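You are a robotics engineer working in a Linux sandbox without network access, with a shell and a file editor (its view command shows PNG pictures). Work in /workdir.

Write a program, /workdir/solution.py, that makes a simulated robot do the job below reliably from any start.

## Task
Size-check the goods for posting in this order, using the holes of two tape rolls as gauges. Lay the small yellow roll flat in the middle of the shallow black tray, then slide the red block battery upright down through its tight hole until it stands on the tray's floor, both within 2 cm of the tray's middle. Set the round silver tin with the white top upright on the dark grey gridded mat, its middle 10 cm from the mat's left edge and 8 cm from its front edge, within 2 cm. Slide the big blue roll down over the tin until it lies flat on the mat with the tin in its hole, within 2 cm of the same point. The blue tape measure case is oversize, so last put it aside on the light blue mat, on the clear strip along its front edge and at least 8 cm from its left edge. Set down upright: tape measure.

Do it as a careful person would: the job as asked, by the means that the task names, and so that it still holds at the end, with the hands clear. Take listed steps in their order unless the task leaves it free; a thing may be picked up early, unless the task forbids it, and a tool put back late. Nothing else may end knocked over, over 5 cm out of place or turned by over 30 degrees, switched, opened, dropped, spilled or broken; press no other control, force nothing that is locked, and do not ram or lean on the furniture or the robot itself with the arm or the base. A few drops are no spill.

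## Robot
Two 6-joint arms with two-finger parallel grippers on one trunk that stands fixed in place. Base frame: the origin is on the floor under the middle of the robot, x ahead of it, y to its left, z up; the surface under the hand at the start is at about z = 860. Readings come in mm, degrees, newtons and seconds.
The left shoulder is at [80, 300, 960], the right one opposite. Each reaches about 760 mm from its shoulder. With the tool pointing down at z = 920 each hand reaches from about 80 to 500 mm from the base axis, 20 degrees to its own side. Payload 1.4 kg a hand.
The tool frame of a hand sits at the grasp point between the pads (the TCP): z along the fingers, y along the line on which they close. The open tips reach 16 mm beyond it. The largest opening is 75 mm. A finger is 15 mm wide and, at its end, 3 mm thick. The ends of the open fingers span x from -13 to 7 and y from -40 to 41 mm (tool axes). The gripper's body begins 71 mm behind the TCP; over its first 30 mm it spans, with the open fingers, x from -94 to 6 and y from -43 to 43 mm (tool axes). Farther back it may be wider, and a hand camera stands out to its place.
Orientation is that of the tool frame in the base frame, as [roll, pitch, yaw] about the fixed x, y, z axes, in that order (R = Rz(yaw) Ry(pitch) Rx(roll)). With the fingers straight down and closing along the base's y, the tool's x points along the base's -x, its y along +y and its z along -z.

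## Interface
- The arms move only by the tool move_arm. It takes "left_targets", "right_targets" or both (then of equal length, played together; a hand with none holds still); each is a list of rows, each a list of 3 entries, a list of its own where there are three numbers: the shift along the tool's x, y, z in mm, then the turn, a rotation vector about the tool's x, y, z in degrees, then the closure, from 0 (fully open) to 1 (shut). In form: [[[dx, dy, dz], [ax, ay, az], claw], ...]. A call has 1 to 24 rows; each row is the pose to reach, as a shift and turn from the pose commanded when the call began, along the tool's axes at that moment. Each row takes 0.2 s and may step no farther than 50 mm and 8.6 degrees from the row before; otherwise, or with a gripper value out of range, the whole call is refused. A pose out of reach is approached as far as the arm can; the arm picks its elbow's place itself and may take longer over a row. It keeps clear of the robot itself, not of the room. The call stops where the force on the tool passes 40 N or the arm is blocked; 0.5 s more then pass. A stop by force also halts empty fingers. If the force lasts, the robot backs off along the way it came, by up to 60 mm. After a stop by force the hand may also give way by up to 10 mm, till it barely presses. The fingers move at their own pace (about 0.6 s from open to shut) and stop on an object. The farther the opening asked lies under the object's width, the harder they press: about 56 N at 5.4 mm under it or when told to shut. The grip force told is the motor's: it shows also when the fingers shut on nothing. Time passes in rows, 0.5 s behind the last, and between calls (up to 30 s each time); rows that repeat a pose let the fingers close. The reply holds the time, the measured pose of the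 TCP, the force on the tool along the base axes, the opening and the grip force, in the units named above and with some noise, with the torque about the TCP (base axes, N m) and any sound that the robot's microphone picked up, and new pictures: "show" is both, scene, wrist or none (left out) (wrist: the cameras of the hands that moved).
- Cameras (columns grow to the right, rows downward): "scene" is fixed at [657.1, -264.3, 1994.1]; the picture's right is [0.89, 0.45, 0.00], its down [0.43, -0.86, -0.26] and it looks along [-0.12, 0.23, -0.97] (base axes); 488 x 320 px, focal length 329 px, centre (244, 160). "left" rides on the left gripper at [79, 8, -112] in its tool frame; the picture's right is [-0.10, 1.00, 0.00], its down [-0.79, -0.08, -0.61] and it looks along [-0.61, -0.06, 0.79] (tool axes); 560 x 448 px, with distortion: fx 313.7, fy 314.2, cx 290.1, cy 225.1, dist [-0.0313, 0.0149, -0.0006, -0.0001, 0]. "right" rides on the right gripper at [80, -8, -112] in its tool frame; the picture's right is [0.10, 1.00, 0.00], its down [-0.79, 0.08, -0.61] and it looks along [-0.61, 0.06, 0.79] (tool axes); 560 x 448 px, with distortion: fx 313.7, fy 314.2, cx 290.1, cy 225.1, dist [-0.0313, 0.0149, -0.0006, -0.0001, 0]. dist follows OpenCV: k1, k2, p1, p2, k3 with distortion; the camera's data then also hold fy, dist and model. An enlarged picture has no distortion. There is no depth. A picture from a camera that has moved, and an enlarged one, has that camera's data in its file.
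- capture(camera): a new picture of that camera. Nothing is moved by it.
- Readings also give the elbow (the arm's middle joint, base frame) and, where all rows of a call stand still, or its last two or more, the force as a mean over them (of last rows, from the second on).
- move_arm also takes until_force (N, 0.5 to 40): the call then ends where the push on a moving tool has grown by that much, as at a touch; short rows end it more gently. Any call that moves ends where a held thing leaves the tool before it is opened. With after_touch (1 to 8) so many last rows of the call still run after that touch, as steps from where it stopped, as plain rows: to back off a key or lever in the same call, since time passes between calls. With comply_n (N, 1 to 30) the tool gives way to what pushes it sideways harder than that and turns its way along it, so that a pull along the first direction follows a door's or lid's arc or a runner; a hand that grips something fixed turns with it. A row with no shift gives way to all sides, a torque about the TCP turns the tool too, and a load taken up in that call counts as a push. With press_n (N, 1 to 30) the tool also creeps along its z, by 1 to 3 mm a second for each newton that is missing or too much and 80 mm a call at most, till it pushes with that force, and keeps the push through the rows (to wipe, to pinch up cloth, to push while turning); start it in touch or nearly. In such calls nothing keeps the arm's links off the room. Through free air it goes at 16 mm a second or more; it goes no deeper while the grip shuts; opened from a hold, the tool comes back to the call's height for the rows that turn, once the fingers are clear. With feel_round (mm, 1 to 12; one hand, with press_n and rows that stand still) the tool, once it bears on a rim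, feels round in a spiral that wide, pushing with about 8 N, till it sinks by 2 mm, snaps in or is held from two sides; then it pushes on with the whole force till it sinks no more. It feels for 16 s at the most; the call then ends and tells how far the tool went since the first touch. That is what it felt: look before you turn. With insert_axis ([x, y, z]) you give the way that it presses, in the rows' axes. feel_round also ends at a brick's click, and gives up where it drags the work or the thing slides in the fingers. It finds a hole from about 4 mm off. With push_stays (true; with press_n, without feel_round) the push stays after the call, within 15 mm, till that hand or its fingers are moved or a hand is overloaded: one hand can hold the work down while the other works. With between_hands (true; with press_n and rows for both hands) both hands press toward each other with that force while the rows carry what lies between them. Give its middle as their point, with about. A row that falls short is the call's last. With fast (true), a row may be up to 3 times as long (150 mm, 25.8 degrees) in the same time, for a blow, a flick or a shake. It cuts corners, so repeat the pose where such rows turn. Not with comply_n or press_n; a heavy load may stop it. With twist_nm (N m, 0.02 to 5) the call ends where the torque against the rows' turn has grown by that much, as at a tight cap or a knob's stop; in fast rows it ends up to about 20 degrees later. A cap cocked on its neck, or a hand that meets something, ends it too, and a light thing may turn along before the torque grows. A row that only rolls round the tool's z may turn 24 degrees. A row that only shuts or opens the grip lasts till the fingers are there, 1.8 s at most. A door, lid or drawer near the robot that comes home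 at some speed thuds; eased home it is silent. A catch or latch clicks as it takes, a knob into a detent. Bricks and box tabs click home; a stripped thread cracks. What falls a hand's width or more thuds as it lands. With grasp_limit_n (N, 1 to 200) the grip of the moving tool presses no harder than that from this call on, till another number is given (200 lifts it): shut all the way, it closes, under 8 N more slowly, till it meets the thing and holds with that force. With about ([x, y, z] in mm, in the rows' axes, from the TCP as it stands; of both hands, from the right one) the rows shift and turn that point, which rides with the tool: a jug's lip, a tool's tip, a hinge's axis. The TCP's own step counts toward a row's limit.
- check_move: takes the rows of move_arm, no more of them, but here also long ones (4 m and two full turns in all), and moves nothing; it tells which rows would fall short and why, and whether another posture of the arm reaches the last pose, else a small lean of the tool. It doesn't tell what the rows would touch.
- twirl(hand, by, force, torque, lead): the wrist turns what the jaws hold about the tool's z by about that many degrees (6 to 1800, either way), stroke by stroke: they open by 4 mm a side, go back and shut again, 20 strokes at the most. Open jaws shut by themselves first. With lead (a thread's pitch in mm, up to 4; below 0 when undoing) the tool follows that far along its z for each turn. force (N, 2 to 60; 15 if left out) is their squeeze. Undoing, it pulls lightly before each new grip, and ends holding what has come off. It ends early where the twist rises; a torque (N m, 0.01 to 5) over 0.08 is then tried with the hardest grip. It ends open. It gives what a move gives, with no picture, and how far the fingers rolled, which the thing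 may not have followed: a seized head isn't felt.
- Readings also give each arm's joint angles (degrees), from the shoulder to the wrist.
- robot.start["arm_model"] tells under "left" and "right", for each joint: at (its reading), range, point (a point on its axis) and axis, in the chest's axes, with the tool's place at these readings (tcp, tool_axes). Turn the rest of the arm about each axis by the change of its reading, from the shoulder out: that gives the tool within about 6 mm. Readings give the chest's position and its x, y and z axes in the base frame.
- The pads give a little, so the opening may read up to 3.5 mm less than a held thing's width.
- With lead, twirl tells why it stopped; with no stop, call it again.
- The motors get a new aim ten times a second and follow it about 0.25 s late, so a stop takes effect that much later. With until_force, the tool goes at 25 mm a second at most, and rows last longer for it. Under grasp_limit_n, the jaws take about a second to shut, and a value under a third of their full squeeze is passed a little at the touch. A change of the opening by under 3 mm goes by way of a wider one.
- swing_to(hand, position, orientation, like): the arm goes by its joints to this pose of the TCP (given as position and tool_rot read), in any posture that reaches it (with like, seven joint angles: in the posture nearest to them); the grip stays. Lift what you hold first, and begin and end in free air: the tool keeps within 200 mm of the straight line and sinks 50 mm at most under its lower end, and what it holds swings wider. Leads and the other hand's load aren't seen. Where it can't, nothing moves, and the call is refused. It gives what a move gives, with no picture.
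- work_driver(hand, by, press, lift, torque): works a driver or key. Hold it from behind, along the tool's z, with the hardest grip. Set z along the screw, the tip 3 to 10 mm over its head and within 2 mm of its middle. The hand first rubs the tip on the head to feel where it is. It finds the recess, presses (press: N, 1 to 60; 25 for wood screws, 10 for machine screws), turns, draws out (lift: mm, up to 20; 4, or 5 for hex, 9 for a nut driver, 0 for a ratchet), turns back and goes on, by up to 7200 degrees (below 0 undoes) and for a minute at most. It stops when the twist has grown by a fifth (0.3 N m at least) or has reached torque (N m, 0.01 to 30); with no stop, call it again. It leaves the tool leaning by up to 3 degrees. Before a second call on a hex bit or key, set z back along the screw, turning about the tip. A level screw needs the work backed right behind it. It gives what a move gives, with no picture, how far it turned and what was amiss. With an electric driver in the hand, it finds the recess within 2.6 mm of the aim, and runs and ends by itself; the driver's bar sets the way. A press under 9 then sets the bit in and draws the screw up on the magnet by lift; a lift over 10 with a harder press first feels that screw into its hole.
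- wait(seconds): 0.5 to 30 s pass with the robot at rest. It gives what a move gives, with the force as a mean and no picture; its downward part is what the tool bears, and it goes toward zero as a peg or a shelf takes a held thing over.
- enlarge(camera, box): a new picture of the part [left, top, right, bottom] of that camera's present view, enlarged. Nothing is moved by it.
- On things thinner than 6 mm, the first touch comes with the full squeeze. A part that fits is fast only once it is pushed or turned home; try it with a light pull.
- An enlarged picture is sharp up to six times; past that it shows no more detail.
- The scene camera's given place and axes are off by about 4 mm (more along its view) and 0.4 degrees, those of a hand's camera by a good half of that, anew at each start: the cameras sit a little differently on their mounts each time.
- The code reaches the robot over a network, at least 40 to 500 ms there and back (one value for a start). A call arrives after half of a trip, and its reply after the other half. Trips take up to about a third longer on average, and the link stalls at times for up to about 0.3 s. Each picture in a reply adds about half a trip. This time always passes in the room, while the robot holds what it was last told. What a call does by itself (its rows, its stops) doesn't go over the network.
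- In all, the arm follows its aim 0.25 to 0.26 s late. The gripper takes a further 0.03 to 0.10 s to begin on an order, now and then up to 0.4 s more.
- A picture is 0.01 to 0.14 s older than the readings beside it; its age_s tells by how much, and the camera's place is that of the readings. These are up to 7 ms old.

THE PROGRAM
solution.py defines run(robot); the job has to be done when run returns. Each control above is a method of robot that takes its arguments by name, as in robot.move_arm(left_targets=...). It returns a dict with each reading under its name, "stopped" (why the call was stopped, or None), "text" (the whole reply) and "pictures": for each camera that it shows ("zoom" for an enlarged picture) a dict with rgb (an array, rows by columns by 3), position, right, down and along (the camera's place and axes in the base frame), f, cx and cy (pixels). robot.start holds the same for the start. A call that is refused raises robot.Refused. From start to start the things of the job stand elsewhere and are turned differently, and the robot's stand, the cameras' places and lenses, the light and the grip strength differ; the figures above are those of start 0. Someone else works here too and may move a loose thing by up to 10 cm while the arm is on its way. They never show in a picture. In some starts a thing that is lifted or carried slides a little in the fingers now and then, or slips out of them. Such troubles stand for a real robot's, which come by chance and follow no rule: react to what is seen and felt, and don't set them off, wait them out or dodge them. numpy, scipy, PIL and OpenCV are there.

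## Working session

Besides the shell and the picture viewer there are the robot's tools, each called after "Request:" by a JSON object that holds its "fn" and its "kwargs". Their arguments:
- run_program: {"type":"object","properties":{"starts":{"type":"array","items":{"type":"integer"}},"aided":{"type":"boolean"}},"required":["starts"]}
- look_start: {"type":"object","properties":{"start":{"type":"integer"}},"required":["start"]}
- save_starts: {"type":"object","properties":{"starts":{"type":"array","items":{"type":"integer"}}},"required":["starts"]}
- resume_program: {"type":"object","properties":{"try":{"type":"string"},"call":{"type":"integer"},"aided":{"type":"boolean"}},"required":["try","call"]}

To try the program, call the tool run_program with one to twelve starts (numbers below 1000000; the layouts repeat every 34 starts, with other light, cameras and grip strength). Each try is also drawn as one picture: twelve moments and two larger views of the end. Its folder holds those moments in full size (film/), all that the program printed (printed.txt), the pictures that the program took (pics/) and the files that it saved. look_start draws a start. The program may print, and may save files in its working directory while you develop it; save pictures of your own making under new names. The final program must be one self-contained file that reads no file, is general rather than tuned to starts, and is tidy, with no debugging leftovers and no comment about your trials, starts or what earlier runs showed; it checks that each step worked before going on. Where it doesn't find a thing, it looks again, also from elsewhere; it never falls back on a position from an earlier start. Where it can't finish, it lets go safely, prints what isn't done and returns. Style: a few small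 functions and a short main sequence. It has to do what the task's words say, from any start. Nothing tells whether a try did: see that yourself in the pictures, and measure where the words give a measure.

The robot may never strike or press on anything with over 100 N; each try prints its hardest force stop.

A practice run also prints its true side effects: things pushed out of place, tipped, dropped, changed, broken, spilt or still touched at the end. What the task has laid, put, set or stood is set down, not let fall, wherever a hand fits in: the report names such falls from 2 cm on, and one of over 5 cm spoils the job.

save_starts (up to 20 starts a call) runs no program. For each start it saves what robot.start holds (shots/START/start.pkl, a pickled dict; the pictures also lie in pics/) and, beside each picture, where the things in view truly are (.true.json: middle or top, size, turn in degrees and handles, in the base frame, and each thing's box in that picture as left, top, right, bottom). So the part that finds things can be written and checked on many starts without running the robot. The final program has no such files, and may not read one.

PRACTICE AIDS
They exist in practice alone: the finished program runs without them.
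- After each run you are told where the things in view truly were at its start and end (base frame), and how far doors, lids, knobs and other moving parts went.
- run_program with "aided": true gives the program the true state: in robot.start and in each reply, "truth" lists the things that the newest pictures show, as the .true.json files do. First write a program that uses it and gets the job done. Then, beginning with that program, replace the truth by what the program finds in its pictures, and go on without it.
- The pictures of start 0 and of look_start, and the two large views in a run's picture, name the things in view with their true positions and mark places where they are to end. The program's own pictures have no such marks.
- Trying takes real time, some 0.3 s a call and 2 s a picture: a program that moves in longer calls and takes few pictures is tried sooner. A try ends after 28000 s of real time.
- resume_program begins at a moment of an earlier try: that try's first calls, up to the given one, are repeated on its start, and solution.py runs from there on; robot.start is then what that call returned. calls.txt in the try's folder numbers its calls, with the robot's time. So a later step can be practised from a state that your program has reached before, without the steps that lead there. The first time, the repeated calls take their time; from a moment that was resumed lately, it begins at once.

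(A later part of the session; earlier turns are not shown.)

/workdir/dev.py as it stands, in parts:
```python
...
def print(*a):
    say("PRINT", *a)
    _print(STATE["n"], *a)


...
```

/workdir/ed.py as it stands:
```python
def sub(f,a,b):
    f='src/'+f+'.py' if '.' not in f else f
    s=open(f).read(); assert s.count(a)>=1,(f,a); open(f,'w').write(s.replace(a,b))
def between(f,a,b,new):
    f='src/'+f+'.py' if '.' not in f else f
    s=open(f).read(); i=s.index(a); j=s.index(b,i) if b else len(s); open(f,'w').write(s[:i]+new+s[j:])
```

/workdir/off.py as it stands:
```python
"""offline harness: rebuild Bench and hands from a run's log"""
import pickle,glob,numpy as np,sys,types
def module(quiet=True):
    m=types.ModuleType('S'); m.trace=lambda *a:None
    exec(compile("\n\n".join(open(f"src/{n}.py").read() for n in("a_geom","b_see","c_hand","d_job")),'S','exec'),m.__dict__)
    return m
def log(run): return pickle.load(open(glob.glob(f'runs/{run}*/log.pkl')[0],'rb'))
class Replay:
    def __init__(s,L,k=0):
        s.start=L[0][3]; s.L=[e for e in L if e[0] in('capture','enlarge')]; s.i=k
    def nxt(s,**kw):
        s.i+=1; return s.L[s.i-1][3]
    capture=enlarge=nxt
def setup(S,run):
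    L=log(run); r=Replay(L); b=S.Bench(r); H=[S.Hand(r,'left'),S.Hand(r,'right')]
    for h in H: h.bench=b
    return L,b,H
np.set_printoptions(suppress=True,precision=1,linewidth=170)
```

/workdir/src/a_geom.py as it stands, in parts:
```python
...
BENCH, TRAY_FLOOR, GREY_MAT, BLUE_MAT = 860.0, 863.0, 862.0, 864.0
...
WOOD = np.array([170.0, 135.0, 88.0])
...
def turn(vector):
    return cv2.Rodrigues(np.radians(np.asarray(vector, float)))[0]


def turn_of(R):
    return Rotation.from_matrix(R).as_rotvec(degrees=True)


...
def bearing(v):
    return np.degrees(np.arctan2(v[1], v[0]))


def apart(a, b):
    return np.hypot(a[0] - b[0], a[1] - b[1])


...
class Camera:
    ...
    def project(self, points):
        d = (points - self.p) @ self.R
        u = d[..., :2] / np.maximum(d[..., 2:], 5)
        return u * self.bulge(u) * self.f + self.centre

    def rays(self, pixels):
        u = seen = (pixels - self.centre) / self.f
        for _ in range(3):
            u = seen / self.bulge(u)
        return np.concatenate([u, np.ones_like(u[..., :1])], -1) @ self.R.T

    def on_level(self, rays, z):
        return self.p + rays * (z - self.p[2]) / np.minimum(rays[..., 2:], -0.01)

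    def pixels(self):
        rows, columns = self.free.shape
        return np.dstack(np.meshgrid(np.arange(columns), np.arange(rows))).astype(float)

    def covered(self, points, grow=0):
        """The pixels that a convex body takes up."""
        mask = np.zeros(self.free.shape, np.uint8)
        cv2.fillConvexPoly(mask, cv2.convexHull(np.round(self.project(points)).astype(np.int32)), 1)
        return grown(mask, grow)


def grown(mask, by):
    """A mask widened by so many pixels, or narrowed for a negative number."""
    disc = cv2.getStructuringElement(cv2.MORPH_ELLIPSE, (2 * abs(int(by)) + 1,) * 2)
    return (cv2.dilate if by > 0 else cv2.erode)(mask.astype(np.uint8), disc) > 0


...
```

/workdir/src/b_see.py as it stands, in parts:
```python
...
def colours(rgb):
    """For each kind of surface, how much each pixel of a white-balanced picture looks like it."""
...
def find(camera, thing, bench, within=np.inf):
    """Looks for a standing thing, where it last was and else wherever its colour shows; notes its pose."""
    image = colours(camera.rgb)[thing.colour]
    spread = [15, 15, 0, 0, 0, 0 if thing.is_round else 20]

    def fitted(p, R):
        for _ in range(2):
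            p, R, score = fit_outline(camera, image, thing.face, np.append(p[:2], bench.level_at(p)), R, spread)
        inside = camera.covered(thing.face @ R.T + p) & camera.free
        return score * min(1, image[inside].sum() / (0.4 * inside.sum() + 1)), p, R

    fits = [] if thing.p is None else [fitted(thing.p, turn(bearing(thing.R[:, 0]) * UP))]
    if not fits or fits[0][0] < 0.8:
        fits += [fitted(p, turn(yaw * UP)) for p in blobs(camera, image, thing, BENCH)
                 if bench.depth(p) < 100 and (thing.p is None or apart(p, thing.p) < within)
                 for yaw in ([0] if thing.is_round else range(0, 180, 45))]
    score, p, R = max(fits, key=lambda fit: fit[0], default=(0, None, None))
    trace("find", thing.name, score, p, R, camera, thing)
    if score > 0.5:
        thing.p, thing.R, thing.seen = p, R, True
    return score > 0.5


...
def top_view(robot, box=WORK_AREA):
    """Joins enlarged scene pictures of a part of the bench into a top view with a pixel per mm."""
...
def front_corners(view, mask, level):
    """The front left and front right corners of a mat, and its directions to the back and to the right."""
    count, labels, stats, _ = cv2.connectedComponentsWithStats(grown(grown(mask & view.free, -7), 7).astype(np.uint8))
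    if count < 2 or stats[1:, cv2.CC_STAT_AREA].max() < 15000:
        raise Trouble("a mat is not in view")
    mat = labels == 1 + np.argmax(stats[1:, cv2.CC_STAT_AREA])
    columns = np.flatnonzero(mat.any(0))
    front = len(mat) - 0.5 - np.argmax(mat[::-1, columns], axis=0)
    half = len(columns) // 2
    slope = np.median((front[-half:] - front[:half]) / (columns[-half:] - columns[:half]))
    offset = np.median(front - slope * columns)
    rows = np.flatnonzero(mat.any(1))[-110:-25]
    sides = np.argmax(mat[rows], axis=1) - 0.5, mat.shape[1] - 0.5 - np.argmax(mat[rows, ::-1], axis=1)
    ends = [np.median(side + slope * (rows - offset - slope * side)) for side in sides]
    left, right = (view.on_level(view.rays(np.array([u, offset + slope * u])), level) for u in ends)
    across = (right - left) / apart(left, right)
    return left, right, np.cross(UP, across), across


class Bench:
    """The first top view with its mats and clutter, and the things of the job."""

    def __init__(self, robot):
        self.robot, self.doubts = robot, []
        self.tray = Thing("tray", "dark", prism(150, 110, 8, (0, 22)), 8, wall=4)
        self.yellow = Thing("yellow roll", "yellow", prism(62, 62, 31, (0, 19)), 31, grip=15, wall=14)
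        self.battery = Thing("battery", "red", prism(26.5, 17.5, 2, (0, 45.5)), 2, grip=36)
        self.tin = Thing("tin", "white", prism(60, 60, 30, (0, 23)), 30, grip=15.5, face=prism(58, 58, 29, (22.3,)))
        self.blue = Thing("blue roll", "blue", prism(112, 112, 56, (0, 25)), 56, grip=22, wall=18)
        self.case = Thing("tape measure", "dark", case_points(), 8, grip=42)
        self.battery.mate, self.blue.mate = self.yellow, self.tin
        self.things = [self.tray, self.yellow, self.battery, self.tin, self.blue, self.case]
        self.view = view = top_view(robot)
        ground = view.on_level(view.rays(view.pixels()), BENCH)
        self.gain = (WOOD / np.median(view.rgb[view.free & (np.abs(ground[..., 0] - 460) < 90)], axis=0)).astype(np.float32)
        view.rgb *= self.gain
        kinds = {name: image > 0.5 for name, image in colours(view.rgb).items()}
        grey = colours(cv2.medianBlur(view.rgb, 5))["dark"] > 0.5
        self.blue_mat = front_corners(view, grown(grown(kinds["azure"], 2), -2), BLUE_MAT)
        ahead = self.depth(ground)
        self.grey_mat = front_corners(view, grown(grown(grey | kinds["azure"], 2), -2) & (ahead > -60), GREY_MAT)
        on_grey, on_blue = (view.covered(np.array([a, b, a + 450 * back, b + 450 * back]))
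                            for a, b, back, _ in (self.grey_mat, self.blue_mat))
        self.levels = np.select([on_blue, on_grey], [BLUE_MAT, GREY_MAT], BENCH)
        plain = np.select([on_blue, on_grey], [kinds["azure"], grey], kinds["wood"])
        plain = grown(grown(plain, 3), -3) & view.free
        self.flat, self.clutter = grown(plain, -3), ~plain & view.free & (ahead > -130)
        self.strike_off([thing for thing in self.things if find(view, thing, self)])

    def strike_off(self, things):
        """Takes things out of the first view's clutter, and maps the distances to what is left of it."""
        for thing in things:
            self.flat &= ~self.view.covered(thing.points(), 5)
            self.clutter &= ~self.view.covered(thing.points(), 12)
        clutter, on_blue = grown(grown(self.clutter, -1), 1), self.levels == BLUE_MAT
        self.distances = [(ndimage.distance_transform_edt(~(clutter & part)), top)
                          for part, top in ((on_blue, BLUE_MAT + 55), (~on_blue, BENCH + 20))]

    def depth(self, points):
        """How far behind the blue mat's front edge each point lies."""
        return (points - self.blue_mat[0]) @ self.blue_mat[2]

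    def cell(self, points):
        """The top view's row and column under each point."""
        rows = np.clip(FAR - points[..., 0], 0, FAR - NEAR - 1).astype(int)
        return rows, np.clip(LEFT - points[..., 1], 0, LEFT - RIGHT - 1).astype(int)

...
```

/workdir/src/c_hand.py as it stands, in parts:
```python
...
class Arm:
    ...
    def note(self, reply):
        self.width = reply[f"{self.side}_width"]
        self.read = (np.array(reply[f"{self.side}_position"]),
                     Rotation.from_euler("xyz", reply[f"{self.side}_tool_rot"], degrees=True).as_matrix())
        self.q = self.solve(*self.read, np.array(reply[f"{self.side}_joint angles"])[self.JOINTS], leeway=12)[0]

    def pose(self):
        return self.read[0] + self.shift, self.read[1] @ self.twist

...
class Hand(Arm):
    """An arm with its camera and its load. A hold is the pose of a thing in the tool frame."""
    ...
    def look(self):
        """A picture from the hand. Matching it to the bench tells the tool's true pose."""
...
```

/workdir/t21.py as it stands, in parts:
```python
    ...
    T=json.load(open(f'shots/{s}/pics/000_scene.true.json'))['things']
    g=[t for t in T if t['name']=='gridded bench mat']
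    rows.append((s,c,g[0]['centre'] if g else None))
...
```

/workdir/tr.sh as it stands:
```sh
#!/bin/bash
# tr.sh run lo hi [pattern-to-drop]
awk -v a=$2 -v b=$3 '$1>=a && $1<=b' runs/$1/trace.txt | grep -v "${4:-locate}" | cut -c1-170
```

```bash
cd /workdir; python3 - <<'P'
import glob,cv2,numpy as np
F=[]
for run,ns in (('013_start12',(166,170,174,180)),('013_start15',(175,179,185,196))):
    for n in ns: F.append(sorted(glob.glob(f'runs/{run}/d{n:03d}_*.jpg'))[0])
V=[cv2.resize(cv2.imread(f),(420,336),interpolation=cv2.INTER_AREA) for f in F]
cv2.imwrite('v/a.png',np.vstack([np.hstack(V[i:i+4]) for i in range(0,len(V),4)]))
P
for r in runs/01[123]_*; do echo -n "$r: "; awk '/plan tape measure/{f=1} f&&/load foot/{sub(/.*map-true/,""); printf "%s | ", $0}' $r/trace.txt | cut -c1-200; echo; done
```

```text
runs/011_start14: 
runs/011_start22:  [ 1.  -1.  -2.4] tilt 1 |  [ 1.4 -7.2  4. ] tilt 5 |  [ 1.7 -4.8  0.7] tilt 2 |  [ 1.7 -4.8  0.7] tilt 2 | 

runs/011_start4:  [ 3.1  0.1 -0.5] tilt 0 |  [ 5.5 -0.2  2.8] tilt 3 |  [ 3.9 -1.3  0.7] tilt 0 |  [ 3.9 -1.3  0.7] tilt 0 | 

runs/011_start5:  [-6.3  4.3 -0.7] tilt 0 |  [-1.2 -2.8  4. ] tilt 7 |  [-5.   1.9 16.2] tilt 3 |  [-4.9  1.3 17. ] tilt 4 |  [-5.6  1.8 16.9] tilt 4 |  [-6.5  1.7 -1.4] tilt 1 |  [-2.7 -1.4  3.2] tilt 5 |  [-2.8  2. 

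runs/011_start8:  [-7.2 -0.3 -0.1] tilt 0 |  [-10.2  -1.3   4.1] tilt 0 |  [-9.3  0.7  7.2] tilt 4 |  [-9.3  0.7  7.2] tilt 4 | 

runs/011_start9: 
runs/012_start11:  [ 0.5  0.9 -0.3] tilt 0 |  [3.4 1.5 1.1] tilt 1 | 

runs/012_start14:  [-5.4  1.7 -1.2] tilt 0 |  [-3.5  1.5 -0. ] tilt 1 | 

runs/012_start22:  [ 2.1 -2.  -2. ] tilt 0 |  [ 2.8 -5.6  4.3] tilt 6 | 

runs/012_start5:  [-3.6  0.2 -0.8] tilt 0 |  [-2.   0.2  3.8] tilt 6 | 

runs/012_start6:  [ 4.5 -2.  -1. ] tilt 0 |  [ 7.8 -3.8  1.5] tilt 5 | 

runs/012_start7:  [ 2.1 -0.6  3.1] tilt 0 |  [ 1.3 -3.5  2.9] tilt 4 | 

runs/012_start8:  [-8.6 -2.   0.1] tilt 0 |  [-8.5  1.1 15.4] tilt 3 | 

runs/012_start9: 
runs/013_start12:  [-12.2   2.3   1.1] tilt 0 |  [-8.5  6.1 26.3] tilt 8 |  [-5.6  3.3 22.6] tilt 5 |  [-5.5  1.  22. ] tilt 2 |  [-6.1  1.  22. ] tilt 1 |  [-15.6   2.2  -2.2] tilt 0 |  [-11.4  -0.9   2.9] tilt 4 | 

runs/013_start15:  [ 2.8 -0.2 -3.5] tilt 0 |  [11.9  5.5 33.4] tilt 22 |  [21.3 -1.4 33.7] tilt 25 |  [20.2 -2.2 33.7] tilt 24 |  [20.3 -2.6 33.6] tilt 24 |  [ 1.2 -1.1 -2.7] tilt 1 | 

runs/013_start16:  [-7.7 -5.7 -1.4] tilt 0 |  [-9.  -4.   1.8] tilt 2 | 

runs/013_start17:  [ 4.3  3.6 -0.1] tilt 1 |  [4.9 1.  2. ] tilt 3 | 

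runs/013_start18:  [-6.7  0.7  0.6] tilt 1 |  [-6.6  2.3  0.9] tilt 2 | 

runs/013_start19:  [ 1.5  7.4 -1.6] tilt 0 |  [0.5 8.4 0. ] tilt 1 |  [0.6 7.9 2.7] tilt 0 |  [ 5.7  6.5 14.7] tilt 0 |  [3.1 7.4 2. ] tilt 0 |  [0.9 8.  0.5] tilt 0 |  [-1.   8.2  0.7] tilt 0 |  [0.7 8.  0.5] tilt 0 |

runs/013_start20:  [-0.5 -3.6 -2.9] tilt 0 | 

runs/013_start21:  [-5.   1.5  1.4] tilt 1 |  [-4.9  3.5  1.5] tilt 2 |  [-3.8  2.7  0.3] tilt 0 |  [-5.5  2.3  0.3] tilt 0 |  [-6.2  2.5 -2.3] tilt 0 |  [-5.3  2.8  0.1] tilt 0 |  [-5.5  2.3 -0.7] tilt 0 |  [-5.3  3. 

runs/013_start23:  [ 1.3  1.4 -0.2] tilt 0 |  [ 2.2 -1.5  2. ] tilt 5 | 

runs/013_start24:  [2.8 3.5 1. ] tilt 1 |  [2.2 1.  0.4] tilt 1 | 

runs/013_start25:  [-2.5  1.9  0.3] tilt 0 |  [-4.1  3.7  0.7] tilt 1 | 

runs/013_start9:  [  1.9 -11.   -0.1] tilt 1 |  [ -3.4 -11.    2.8] tilt 5 | 
```

View /workdir/v/a.png

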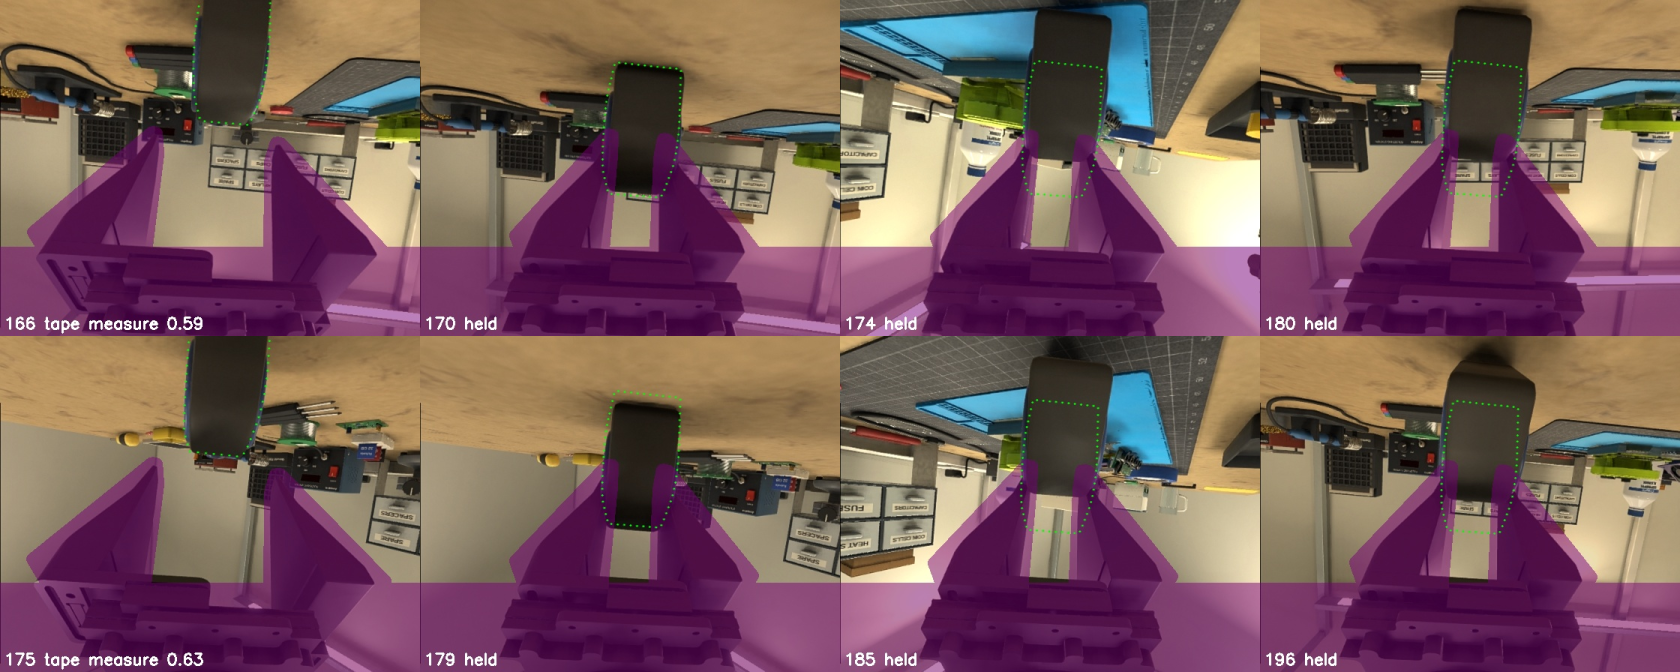

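```bash
cd /workdir; cat cache2.py ev2.py cache.py ev.py; ls cache2 | head -5; ls cache2 | wc -l; grep -l "held thing left" runs/*/trace.txt; grep -h "held thing left" runs/*/trace.txt | grep STOP | cut -c1-60; ./tr.sh 013_start15 248 290 "locate\|  at"; ./tr.sh 013_start20 225 290 "locate\|  at"; df -h /workdir | tail -1
```

```text
# caches first top views (white balanced) with truth
from off import *
import os
S=module(); os.makedirs('cache2',exist_ok=True)
for run in sys.argv[1:]:
    run=run.replace('runs/','')
    L=pickle.load(open(f'runs/{run}/log.pkl','rb')); r=Replay(L); b=S.Bench(r)
    T0={}
    for e in L:
        T0.update({t['name']:t for t in e[3].get('truth') or [] if 'centre' in t})
        if e[0]=='capture': break
    pickle.dump(dict(rgb=b.view.rgb.astype(np.float16),cam={k:v for k,v in b.view.__dict__.items() if k!='rgb'},truth=T0,blue=b.blue_mat,grey=b.grey_mat,poses={t.name:(t.p,t.R) for t in b.things}),open(f'cache2/{run[4:]}.pkl','wb'))
from off import *
import cv2
S=module(); L,b,H=setup(S,'011_start9'); del L
NAMES = {"yellow roll": "insulating tape", "battery": "block battery", "tin": "alcohol pad tin", "blue roll": "masking tape","tape measure": "tape measure", "tray": "antistatic tray"}
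rows={t.name:'' for t in b.things}; V=[]
for f in sorted(glob.glob('cache2/*')):
    o=pickle.load(open(f,'rb')); cam=S.Camera.__new__(S.Camera); cam.__dict__.update(o['cam']); cam.rgb=o['rgb'].astype(np.float32)
    b.blue_mat=o['blue']; b.levels=b.levels*0+860; got={}
    S.trace=lambda k,*a: got.update({a[0]:a[1]})
    for t in b.things: t.p=None
    for t in b.things: S.find(cam,t,b)
    ok=[t for t in b.things if t.p is not None]; T={t.name:o['truth'][NAMES[t.name]] for t in ok}
    A=np.array([[*t.p[:2],1] for t in ok]); B=np.array([t.p[:2]-T[t.name]['centre'][:2] for t in ok]); A-=A.mean(0)*[1,1,0]
    E=B-A@np.linalg.solve(A.T@A+np.diag([3e4,1e3,0]),A.T@B)
    for t in b.things:
        rows[t.name]+=' %.2f/%.1f'%(got[t.name],np.hypot(*E[ok.index(t)]))+('' if t.is_round else '/%d'%S.wrap(S.bearing(t.R[:,0])-T[t.name]['yaw'],180)) if t in ok else ' MISS(%s %.2f)'%(f[7:-4],got[t.name])
    c=S.colours(cam.rgb); V.append(cv2.resize(np.dstack([np.maximum(c['azure']*.6,c['blue']),np.maximum(c['yellow'],c['azure']*.6),np.maximum(c['red'],c['yellow'])])[:520]*255,None,fx=.38,fy=.38,interpolation=cv2.INTER_AREA))
for k,v in rows.items(): print(k,v)
V=V[:18]; V+=[V[0]*0]*(-len(V)%3); cv2.imwrite('v/b.png',np.vstack([np.hstack(V[i:i+3]) for i in range(0,len(V),3)]))
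# caches wrist looks that were followed by a find: camera + expected poses of all things (truth + map offset)
from off import *
import re,os
S=module()
NAMES = {"yellow roll": "insulating tape", "battery": "block battery", "tin": "alcohol pad tin", "blue roll": "masking tape","tape measure": "tape measure", "tray": "antistatic tray"}
os.makedirs('cache',exist_ok=True)
for run in sys.argv[1:]:
    run=run.replace('runs/','')
    L=pickle.load(open(f'runs/{run}/log.pkl','rb')); r=Replay(L); b=S.Bench(r); H={s:S.Hand(r,s) for s in('left','right')}
    raw={e[1]:e[3] for e in L if e[0]=='move_arm'}; looks={e[1]:e[2] for e in L if e[0]=='look'}
    T0={t['name']:t for t in L[0][3]['truth'] if 'centre' in t}
    for e in L:
        if e[0] in('capture',): T0.update({t['name']:t for t in e[3].get('truth',[]) if 'centre' in t}); break
    ok=[t for t in b.things if t.seen and NAMES[t.name] in T0 and S.apart(t.p,T0[NAMES[t.name]]['centre'])<25]
    A=np.array([[*t.p[:2],1] for t in ok]); B=np.array([t.p[:2]-T0[NAMES[t.name]]['centre'][:2] for t in ok]); c=A.mean(0)*[1,1,0]
    M=np.linalg.solve((A-c).T@(A-c)+np.diag([5e3,5e3,0]),(A-c).T@B)
    out=[];nl={'left':0,'right':0};seen=set()
    for l in open(f'runs/{run}/trace.txt'):
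        m=re.match(r' *(\d+) find (.*?) (\d\.\d\d) ',l)
        if not m or int(m[1]) not in looks: continue
        n=int(m[1]); d=looks[n]
        if abs(np.linalg.det(d['pose'][1])-1)>1e-3 or (m[2],d['load'])in seen and d['load']: continue
        seen.add((m[2],d['load']))
        h=H[d['side']]; h.bench=b; h.note(raw[n]); h.shift=d['pose'][0]-h.read[0]; h.twist=S.turn(S.turn_of(h.read[1].T@d['pose'][1])); h.fixed=True
        h.load=next((t for t in b.things if t.name==d['load']),None); h.hold=d['hold']; h.send=lambda *a,**k: raw[n]
        cam=h.look()
        if h.load: cam.free&=~cam.covered(h.load_points(*h.pose()),4)
        poses={}
        for t in b.things:
            u=d['truth'].get(NAMES[t.name])
            if u:
                f=np.array([*u['centre'][:2],0.]); f[:2]+=(np.array([*f[:2],1])-c)@M; f[2]=b.level_at(f); poses[t.name]=(f,S.turn(u['yaw']*S.UP))
        out.append(dict(run=run,n=n,name=m[2],load=d['load'],fix=d['fix'],rgb=cam.rgb.astype(np.float16),cam={k:v for k,v in cam.__dict__.items() if k!='rgb'},poses=poses))
    pickle.dump(out,open(f'cache/{run}.pkl','wb')); print(run,len(out),[(o['n'],o['name']) for o in out if not o['fix']])
from off import *
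import cv2,types
S=module(); L,b,H=setup(S,'011_start9'); del L
class B:
    things=b.things
    def level_at(s,p): return s.z
    def depth(s,p): return 0
res=[];V=[]
want=sys.argv[1:] 
for f in sorted(glob.glob('cache/*.pkl')):
    for o in pickle.load(open(f,'rb')):
        if want and o['name'].split()[0] not in want: continue
        cam=S.Camera.__new__(S.Camera); cam.__dict__.update(o['cam']); cam.rgb=o['rgb'].astype(np.float32)
        for t in b.things: t.p,t.R=o['poses'].get(t.name,(None,None))
        th=next(t for t in b.things if t.name==o['name']); p0,R0=th.p,th.R; bb=B(); bb.z=p0[2]
        got=[]; S.trace=lambda k,*a: got.append(a)
        if hasattr(S,'hide_behind'): S.hide_behind(cam,th,[t for t in b.things if t.name!=o['load']])
        S.find(cam,th,bb,130); _,sc,p,R=got[-1][:4]
        d=S.apart(p,p0); a=0 if th.is_round else S.wrap(S.bearing(R[:,0])-S.bearing(R0[:,0]),180)
        res.append((o['name']+('+' if o['load'] else ''),sc,d,a,o['run'][4:],o['n']))
        if sc<0.68 or d>3.5:
            im=np.clip(cam.rgb,0,255).astype(np.uint8)[:,:,::-1].copy(); m=np.dstack([(S.colours(cam.rgb)[th.colour]*255).astype(np.uint8)]*3)
            m[~cam.free]=m[~cam.free]//2+np.uint8([60,0,60])
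            U=cam.project(S.outline(cam,th.face,p,R)[0]@R.T+p)
            for u in U[::2]: cv2.circle(m,tuple(np.clip(u,-999,999).astype(int).tolist()),1,(0,255,0),-1)
            c=np.clip(cam.project(th.face@R0.T+p0).mean(0),[110,90],[450,358]).astype(int)
            v=np.hstack([x[c[1]-90:c[1]+90,c[0]-110:c[0]+110] for x in(im,m)]); cv2.putText(v,'%s %d %.2f %.1f'%(o['run'][4:],o['n'],sc,d),(3,172),0,0.5,(255,255,255),1); V.append(v)
for nm in sorted({r[0] for r in res}):
    print(nm,' '.join('%.2f/%.1f'%r[1:3]+('/%d°'%r[3] if abs(r[3])>4 else '') for r in res if r[0]==nm))
V=V[:21]
if V: V+=[V[0]*0]*(-len(V)%3); cv2.imwrite('v/a.png',np.vstack([np.hstack(V[i:i+3]) for i in range(0,len(V),3)]))
start0.pkl
start1.pkl
start14.pkl
start2.pkl
start22.pkl
10
runs/008_start0/trace.txt
runs/011_start5/trace.txt
runs/012_start5/trace.txt
runs/013_start15/trace.txt
runs/013_start20/trace.txt
  88 STOP stopped in row 8 (left hand): the held thing left 
 172 STOP stopped in row 11 (right hand): the held thing lef
 128 STOP stopped in row 12 (left hand): the held thing left
 140 STOP stopped in row 1 (left hand): the held thing left 
 243 STOP stopped in row 18 (right hand): the held thing lef
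 251 STOP stopped in row 1 (right hand): the held thing left
 257 find tape measure 0.40 [ 596.6 -396.2  860. ] 90 map-true [  40.6 -134.2    0. ] yaw 30.0 tilt 3
 260 look left fix shift [ 9.5  0.3 -1.9] twist [ 1.7 -0.3  2.9]
 260 find tape measure 0.37 [522.  -43.9 863. ] 133 map-true [-34.  218.1   3. ] yaw 30.0 tilt 3
 262 look left fix shift [11.6 -0.6 -1.1] twist [ 2.  -0.4  3.1]
 262 find tape measure 0.75 [468.2  50.9 863. ] -1 map-true [-87.8 312.9   3. ] yaw 30.0 tilt 3
 264 plan tape measure [(104.0, 'r', 60, -1), (111.0, 'r', 55, -1), (122.0, 'r', 50, -1)]
 268 look right fix shift [ 8.2 -5.  -4.1] twist [ 1.7  0.9 -1.9]
 268 find tape measure 0.44 [479.4  40.2 863. ] -8 map-true [-76.6 302.2   3. ] yaw 30.0 tilt 3
 268 PRINT the tape measure does not seem to be where it was
 283 find tape measure 0.46 [477.7  38.6 863. ] 0 map-true [-78.3 300.6   3. ] yaw 30.0 tilt 3
 286 look left fix shift [ 9.4 -0.  -2. ] twist [ 1.7 -0.3  2.9]
 286 find tape measure 0.59 [592.9 206.2 862. ] 89 map-true [ 36.9 468.2   2. ] yaw 30.0 tilt 3
 288 plan tape measure [(inf, 'l', 10, -91), (inf, 'l', 15, -91), (inf, 'l', 20, -91)]
 288 plan tape measure [(332.0, 'l', 55, -91), (335.0, 'l', 60, -91), (342.0, 'l', 50, -91)]
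 238 plan tape measure [(152.0, 'r', 60, 24), (166.0, 'r', 55, 24), (177.0, 'r', 50, 24)]
 241 look right fix shift [-0.1 -4.4 -0.6] twist [-0.8  0.6 -0.4]
 241 find tape measure 0.76 [ 483.9 -335.3  860. ] 24 map-true [-1.1 -4.3  0. ] yaw -156.0 tilt 1
 243 look right fix shift [ 0.8 -2.5 -1.9] twist [-0.9  0.6 -0.4]
 243 find tape measure 0.70 [ 487.3 -334.3  860. ] 23 map-true [ 2.3 -3.3  0. ] yaw -156.0 tilt 1
 247 look right fix shift [ 1.1 -2.8 -1.9] twist [-1.   0.6 -0.4]
 247   load foot [ 485.5 -334.6  857.1] map-true [-0.5 -3.6 -2.9] tilt 0
 247 hold [34.   0.  27.3] up [-49.8   0.  -28.3] width 31.8
 249 travel bulge 0 foot height 70
 251 STOP stopped in row 1 (right hand): the held thing left the tool; the commanded pose is now the measured one | ['clock: 353.1', 'stopped in row 1 (right hand): the h
 251 PRINT the right arm was stopped: stopped in row 1 (right hand): the held thing left the tool; the commanded pose is now the measured one
 268 find tape measure 0.57 [ 592.6 -383.   860. ] 93 map-true [121.6 -81.    0. ] yaw -129.0 tilt 90
 268 plan tape measure [(467.0, 'r', 55, -87), (474.0, 'r', 50, -87), (498.0, 'r', 45, -87)]
 271 look right fix shift [-0.8 -3.5 -3.2] twist [ 0.8  1.5 -1.4]
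 271 find tape measure 0.38 [ 585.3 -385.1  860. ] 92 map-true [114.3 -83.1   0. ] yaw -129.0 tilt 90
 271 PRINT the tape measure does not seem to be where it was
 289 find tape measure 0.56 [ 592.7 -383.   860. ] 93 map-true [121.7 -81.    0. ] yaw -129.0 tilt 90
 289 plan tape measure [(441.0, 'r', 50, -87), (442.0, 'r', 55, -87), (469.0, 'r', 45, -87)]
/dev/vda        252G  5.2G   77G   7% /
```

```bash
cd /workdir; cat >> off.py <<'E'

def view_at(S,L,b,n):
    """the survey whose capture is the last at or before call n"""
    E=[e for e in L if e[0] in('capture','enlarge')]; k=max(i for i,e in enumerate(E) if e[0]=='capture' and e[1]<=n)
    v=S.top_view(Replay(L,k)); v.rgb*=b.gain
    T={}
    for e in E[k:k+14]:
        if e[0]=='capture' and e is not E[k]: break
        T.update({t['name']:t for t in e[3].get('truth') or [] if 'centre' in t})
    return v,T
E
python3 - <<'P'
from off import *
import cv2
S=module(); V=[]
for run,n in (('013_start15',257),('013_start20',268),('011_start5',185),('013_start12',260)):
    L,b,H=setup(S,run); v,T=view_at(S,L,b,n); del L
    t=T['tape measure']; print(t); c=v.project(np.array(t['centre'])).astype(int)
    cut=lambda im: cv2.resize(np.clip(im[c[1]-85:c[1]+85,c[0]-85:c[0]+85],0,255).astype(np.uint8),None,fx=2,fy=2,interpolation=cv2.INTER_CUBIC)
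    d=np.abs(np.log(cv2.GaussianBlur(v.rgb,(0,0),1)+10)-np.log(cv2.GaussianBlur(b.view.rgb,(0,0),1)+10)).max(-1)
    k=S.colours(v.rgb)
    V.append(np.vstack([cut(v.rgb[:,:,::-1]*1.3),cut(np.dstack([d*400]*3)),cut(np.dstack([k['blue'],k['dark']*.5,k['dark']*.5])*255)]))
cv2.imwrite('v/a.png',np.hstack(V))
P
```

```text
{'name': 'tape measure', 'centre': [556.0, -262.0, 895.0], 'size': [72.0, 32.0, 67.0], 'yaw': 30.0, 'tilt': 3, 'foot_top_z': [860.0, 929.0]}
{'name': 'tape measure', 'centre': [471.0, -302.0, 876.0], 'size': [72.0, 32.0, 67.0], 'yaw': -129.0, 'tilt': 90, 'foot_top_z': [860.0, 892.0]}
{'name': 'tape measure', 'centre': [494.0, -372.0, 893.0], 'size': [72.0, 32.0, 67.0], 'yaw': 113.0, 'tilt': 1, 'foot_top_z': [860.0, 927.0]}
{'name': 'tape measure', 'centre': [634.0, -125.0, 898.0], 'size': [72.0, 32.0, 67.0], 'yaw': 66.0, 'tilt': 1, 'foot_top_z': [864.0, 932.0]}
```

View /workdir/v/a.png

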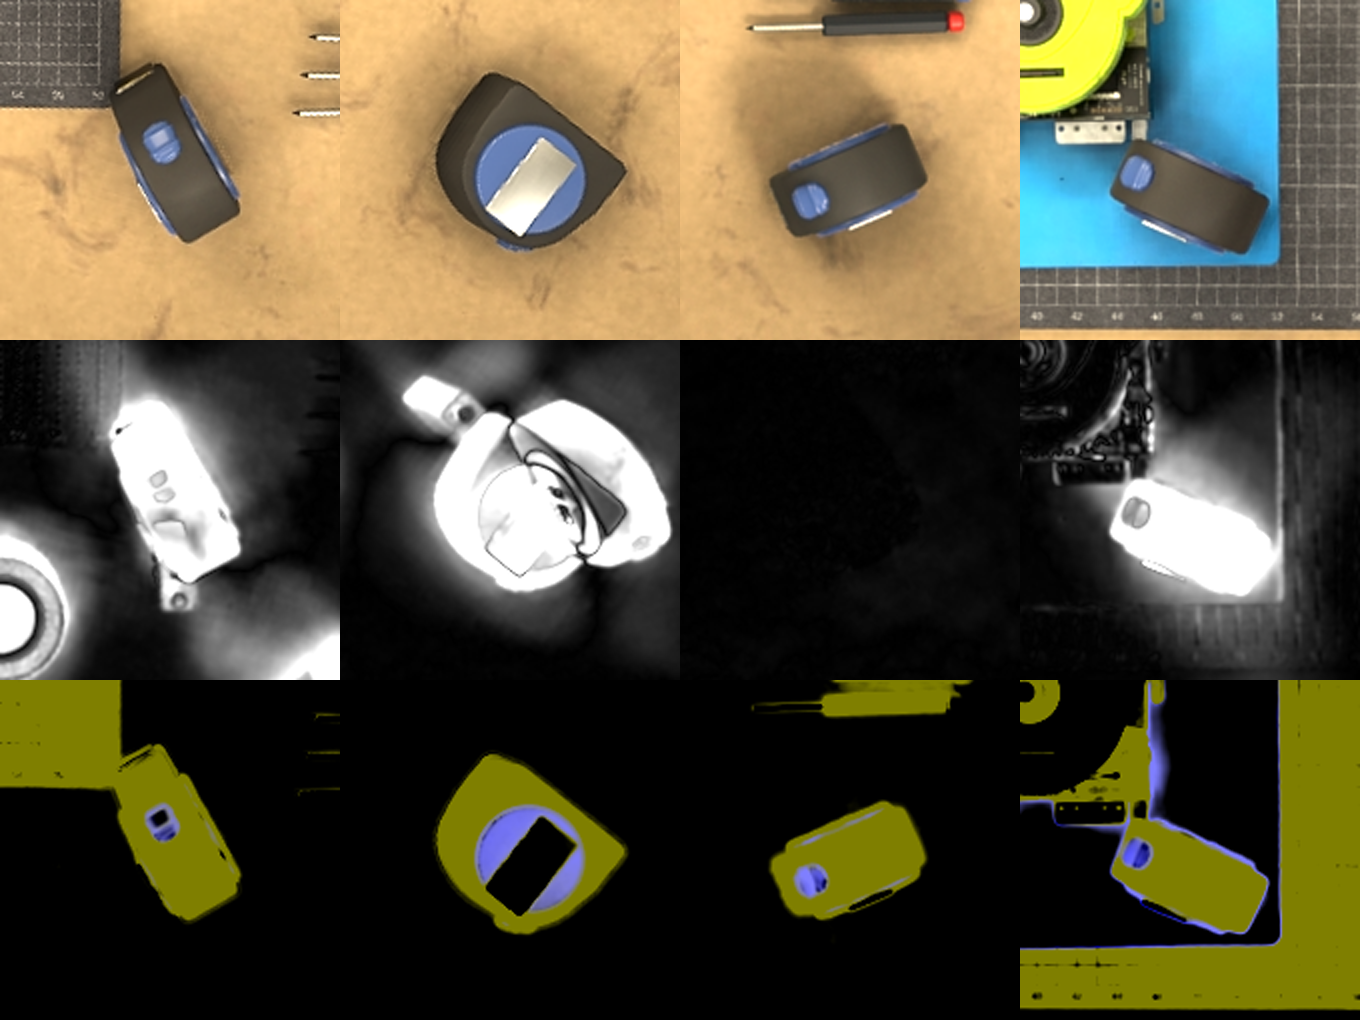

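```bash
cd /workdir; cp -r src src_v3; python3 - <<'P'
from ed import *
sub('b_see','''    count, labels, stats, _ = cv2.connectedComponentsWithStats(grown(grown(mask & view.free, -7), 7).astype(np.uint8))
    if count < 2 or stats[1:, cv2.CC_STAT_AREA].max() < 15000:''','''    solid = grown(grown(grown(mask & view.free, 2), -9), 7)
    count, labels, stats, _ = cv2.connectedComponentsWithStats(solid.astype(np.uint8))
    if count < 2 or stats[1:, cv2.CC_STAT_AREA].max() < 6000:''')
sub('b_see','[-110:-25]','[-30:-12]')
between('b_see','        self.view = view = top_view(robot)','    def strike_off','''        self.view = view = top_view(robot)
        ground = view.on_level(view.rays(view.pixels()), BENCH)
        self.gain = (WOOD / np.median(view.rgb[view.free & (np.abs(ground[..., 0] - 460) < 90)], axis=0)).astype(np.float32)
        view.rgb *= self.gain
        wood, grey, azure = surfaces(view.rgb)
        self.blue_mat = front_corners(view, azure, BLUE_MAT)
        self.grey_mat = front_corners(view, (grey | azure) & (np.abs(depth(ground, self.blue_mat) + 20) < 40), GREY_MAT)
        on_grey, on_blue = (view.covered(np.array([a, b, a + 450 * back, b + 450 * back]))
                            for a, b, back, _ in (self.grey_mat, self.blue_mat))
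        self.levels = np.select([on_blue, on_grey], [BLUE_MAT, GREY_MAT], BENCH)
        lines = (depth(ground, self.grey_mat) + 1000).astype(int)
        view.free &= grown((np.bincount(lines.ravel(), ((wood | azure) & view.free).ravel()) > 100)[lines], -4)
        self.hidden, self.clutter = ~view.free, np.zeros_like(view.free)
        self.flat = grown(self.note_clutter(view.rgb, view.free), -3)
        self.strike_off([thing for thing in self.things if find(view, thing, self)])

    def note_clutter(self, rgb, part):
        """Whatever in a part of a top view looks unlike the surface there is clutter; returns the rest of that part."""
        wood, grey, azure = surfaces(rgb)
        plain = grown(grown(np.select([self.levels == BLUE_MAT, self.levels == GREY_MAT], [azure, grey], wood), 3), -3)
        self.clutter |= part & ~plain & (depth(self.view.on_level(self.view.rays(self.view.pixels()), BENCH), self.grey_mat) > -100)
        return part & plain

''')
between('b_see','    def depth(self, points):','    def cell(','')
sub('b_see','bench.depth(p) < 100','depth(p, bench.blue_mat) < 100')
sub('b_see','class Bench:','''def depth(points, mat):
    """How far behind a mat's front edge each point lies."""
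    return (points - mat[0]) @ mat[2]


def surfaces(rgb):
    """Where a top view looks like the bare bench, the grey mat and the blue mat."""
    kinds = colours(rgb)
    return kinds["wood"] > 0.5, colours(cv2.medianBlur(rgb, 5))["dark"] > 0.5, kinds["azure"] > 0.5


class Bench:''')
P
cat > t22.py <<'P'
# mats vs truth for runs
from off import *
S=module()
for run in sys.argv[1:]:
    run=run.replace('runs/','')
    L=pickle.load(open(f'runs/{run}/log.pkl','rb')); b=S.Bench(Replay(L))
    T={t['name']:t for t in L[0][3]['truth']}; del L
    g=np.array(T['gridded bench mat']['centre']); c,r,back,ac=b.grey_mat; l2,r2,back2,ac2=b.blue_mat
    col=b.hidden[:,b.cell(c+100*ac)[1]]; row=b.cell(c+100*ac)[0]
    print(run[4:],'point err',(c+100*ac+80*back-g-[-145,200,0])[:2],'w %.0f %.0f'%(S.apart(c,r),S.apart(l2,r2)),'ang %.1f %.1f'%(S.bearing(back),S.bearing(back2)),'blue-grey %.0f %.0f'%(S.depth(r2,b.grey_mat),(r-r2)@ac),'visible to',np.argmax(np.append(col[row::-1],True)),[t.name for t in b.things if not t.seen])
P
python3 t22.py runs/012_* runs/013_*
```

```text
start11 point err [4.7 4.9] w 603 343 ang -0.2 0.7 blue-grey 33 68 visible to 237 []
start14 point err [-2.8  2.1] w 600 340 ang 0.0 1.0 blue-grey 32 69 visible to 294 []
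start22 point err [ 1.1 -2. ] w 600 340 ang 0.2 1.0 blue-grey 32 68 visible to 290 []
start5 point err [-2.7  5.6] w 604 342 ang -0.2 0.7 blue-grey 33 68 visible to 294 []
start6 point err [ 4.1 -0.4] w 601 341 ang 0.0 1.0 blue-grey 33 68 visible to 222 []
start7 point err [-1.6 -8.4] w 593 337 ang 0.4 1.3 blue-grey 32 68 visible to 293 []
start8 point err [-11.9  -8.4] w 592 336 ang 0.2 1.0 blue-grey 32 67 visible to 303 []
start9 point err [  1.1 -17.9] w 592 335 ang -0.2 0.7 blue-grey 32 68 visible to 240 []
start12 point err [-10.3   1.7] w 600 340 ang -0.2 0.7 blue-grey 32 69 visible to 302 []
start15 point err [10.5 -2.6] w 600 340 ang -0.6 0.3 blue-grey 33 68 visible to 281 []
start16 point err [-11.9  -3.7] w 599 340 ang 0.4 1.3 blue-grey 33 68 visible to 303 []
start17 point err [5.1 1.8] w 599 339 ang 0.0 1.0 blue-grey 32 68 visible to 286 []
start18 point err [-5.9 -0.2] w 598 339 ang 0.0 1.0 blue-grey 33 68 visible to 289 []
start19 point err [-2.1  4.4] w 597 338 ang 0.2 1.0 blue-grey 32 68 visible to 121 []
start20 point err [ 1.3 -5.2] w 598 339 ang 0.0 1.0 blue-grey 32 68 visible to 116 []
start21 point err [-4.7 -0.4] w 597 339 ang 0.0 1.0 blue-grey 33 67 visible to 92 []
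start23 point err [ 8.6 -6.8] w 596 338 ang -0.6 0.3 blue-grey 32 68 visible to 283 []
start24 point err [ 2.9 -0.3] w 597 338 ang 0.0 1.0 blue-grey 33 68 visible to 289 []
start25 point err [-5.4  6.3] w 601 341 ang 0.4 1.3 blue-grey 33 68 visible to 247 []
start9 point err [  1.1 -17.9] w 592 335 ang -0.2 0.7 blue-grey 32 68 visible to 240 []
```

```bash
cd /workdir; cat > t23.py <<'P'
# locate with only a narrow band of the mats mapped
from off import *
S=module(); band=float(sys.argv[1])
for run in sys.argv[2:]:
    run=run.replace('runs/','')
    L=pickle.load(open(f'runs/{run}/log.pkl','rb')); r=Replay(L); b=S.Bench(r); H={s:S.Hand(r,s) for s in('left','right')}
    v=b.view; b.flat&=S.depth(v.on_level(v.rays(v.pixels()),860),b.grey_mat)<band
    raw={e[1]:e[3] for e in L if e[0]=='move_arm'}; out=[]
    got=[]; S.trace=lambda k,*a: got.append(a) if k=='locate' else None
    for e in L:
        if e[0]!='look': continue
        n,d=e[1:]; h=H[d['side']]; h.bench=b; h.note(raw[n])
        if d['pose'][0][0]>575 and len(out)<5:
            h.load=next((t for t in b.things if t.name==d['load']),None); h.hold=d['hold']; h.send=lambda *a,**k: raw[n]
            got.clear(); s0=h.shift; h.look()
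            out.append('%s %s'%((d['load'] or '-')[:3],'%.1f(%d)'%(np.linalg.norm(h.pose()[0]-d['pose'][0]),got[-1][0]) if h.shift is not s0 else 'NOFIX/%.0f'%np.linalg.norm(h.pose()[0]-d['pose'][0])))
        h.shift=d['pose'][0]-h.read[0]; h.twist=S.turn(S.turn_of(h.read[1].T@d['pose'][1])); h.fixed=True
    print(run[4:],' | '.join(out),flush=True)
P
python3 t23.py 52 runs/012_start{11,14,22,6,7,8} runs/013_start{16,17,18,23,24,25,9}
```

```text
start11 - 0.1(191) | bat 0.1(287) | tin 0.1(203) | blu 0.0(123) | blu 0.1(117)
start14 tin 0.2(189) | blu 0.2(56) | blu 0.2(73) | tap 0.3(84)
start22 tin 0.0(230) | blu 0.5(67) | blu 0.2(70) | tap 9.9(57)
start6 tin 0.0(208) | blu 0.0(89) | blu 0.0(95) | tap 0.1(100)
start7 tin 0.1(228) | blu 0.2(72) | blu 0.3(45) | tap 0.2(104)
start8 tin 0.1(214) | blu 0.3(75) | blu 0.2(62) | tap 0.8(56)
start16 tin 0.1(213) | blu 0.3(62) | blu 0.3(63) | tap 0.5(89)
start17 tin 0.1(177) | blu 0.1(103) | blu 0.3(118) | tap 0.2(104)
start18 tin 0.2(227) | blu 0.3(62) | blu 0.1(113) | tap 0.1(121)
start23 tin 0.1(195) | blu 0.5(88) | blu 0.4(99) | tap 0.1(93)
start24 tin 0.2(238) | blu 0.2(151) | blu 0.2(150) | tap 0.3(78)
start25 tin 0.2(188) | blu 0.7(47) | blu 0.2(82) | tap 0.4(74)
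start9 tin 0.1(226) | blu 0.1(110) | blu 0.0(84) | tap 0.1(94)
```

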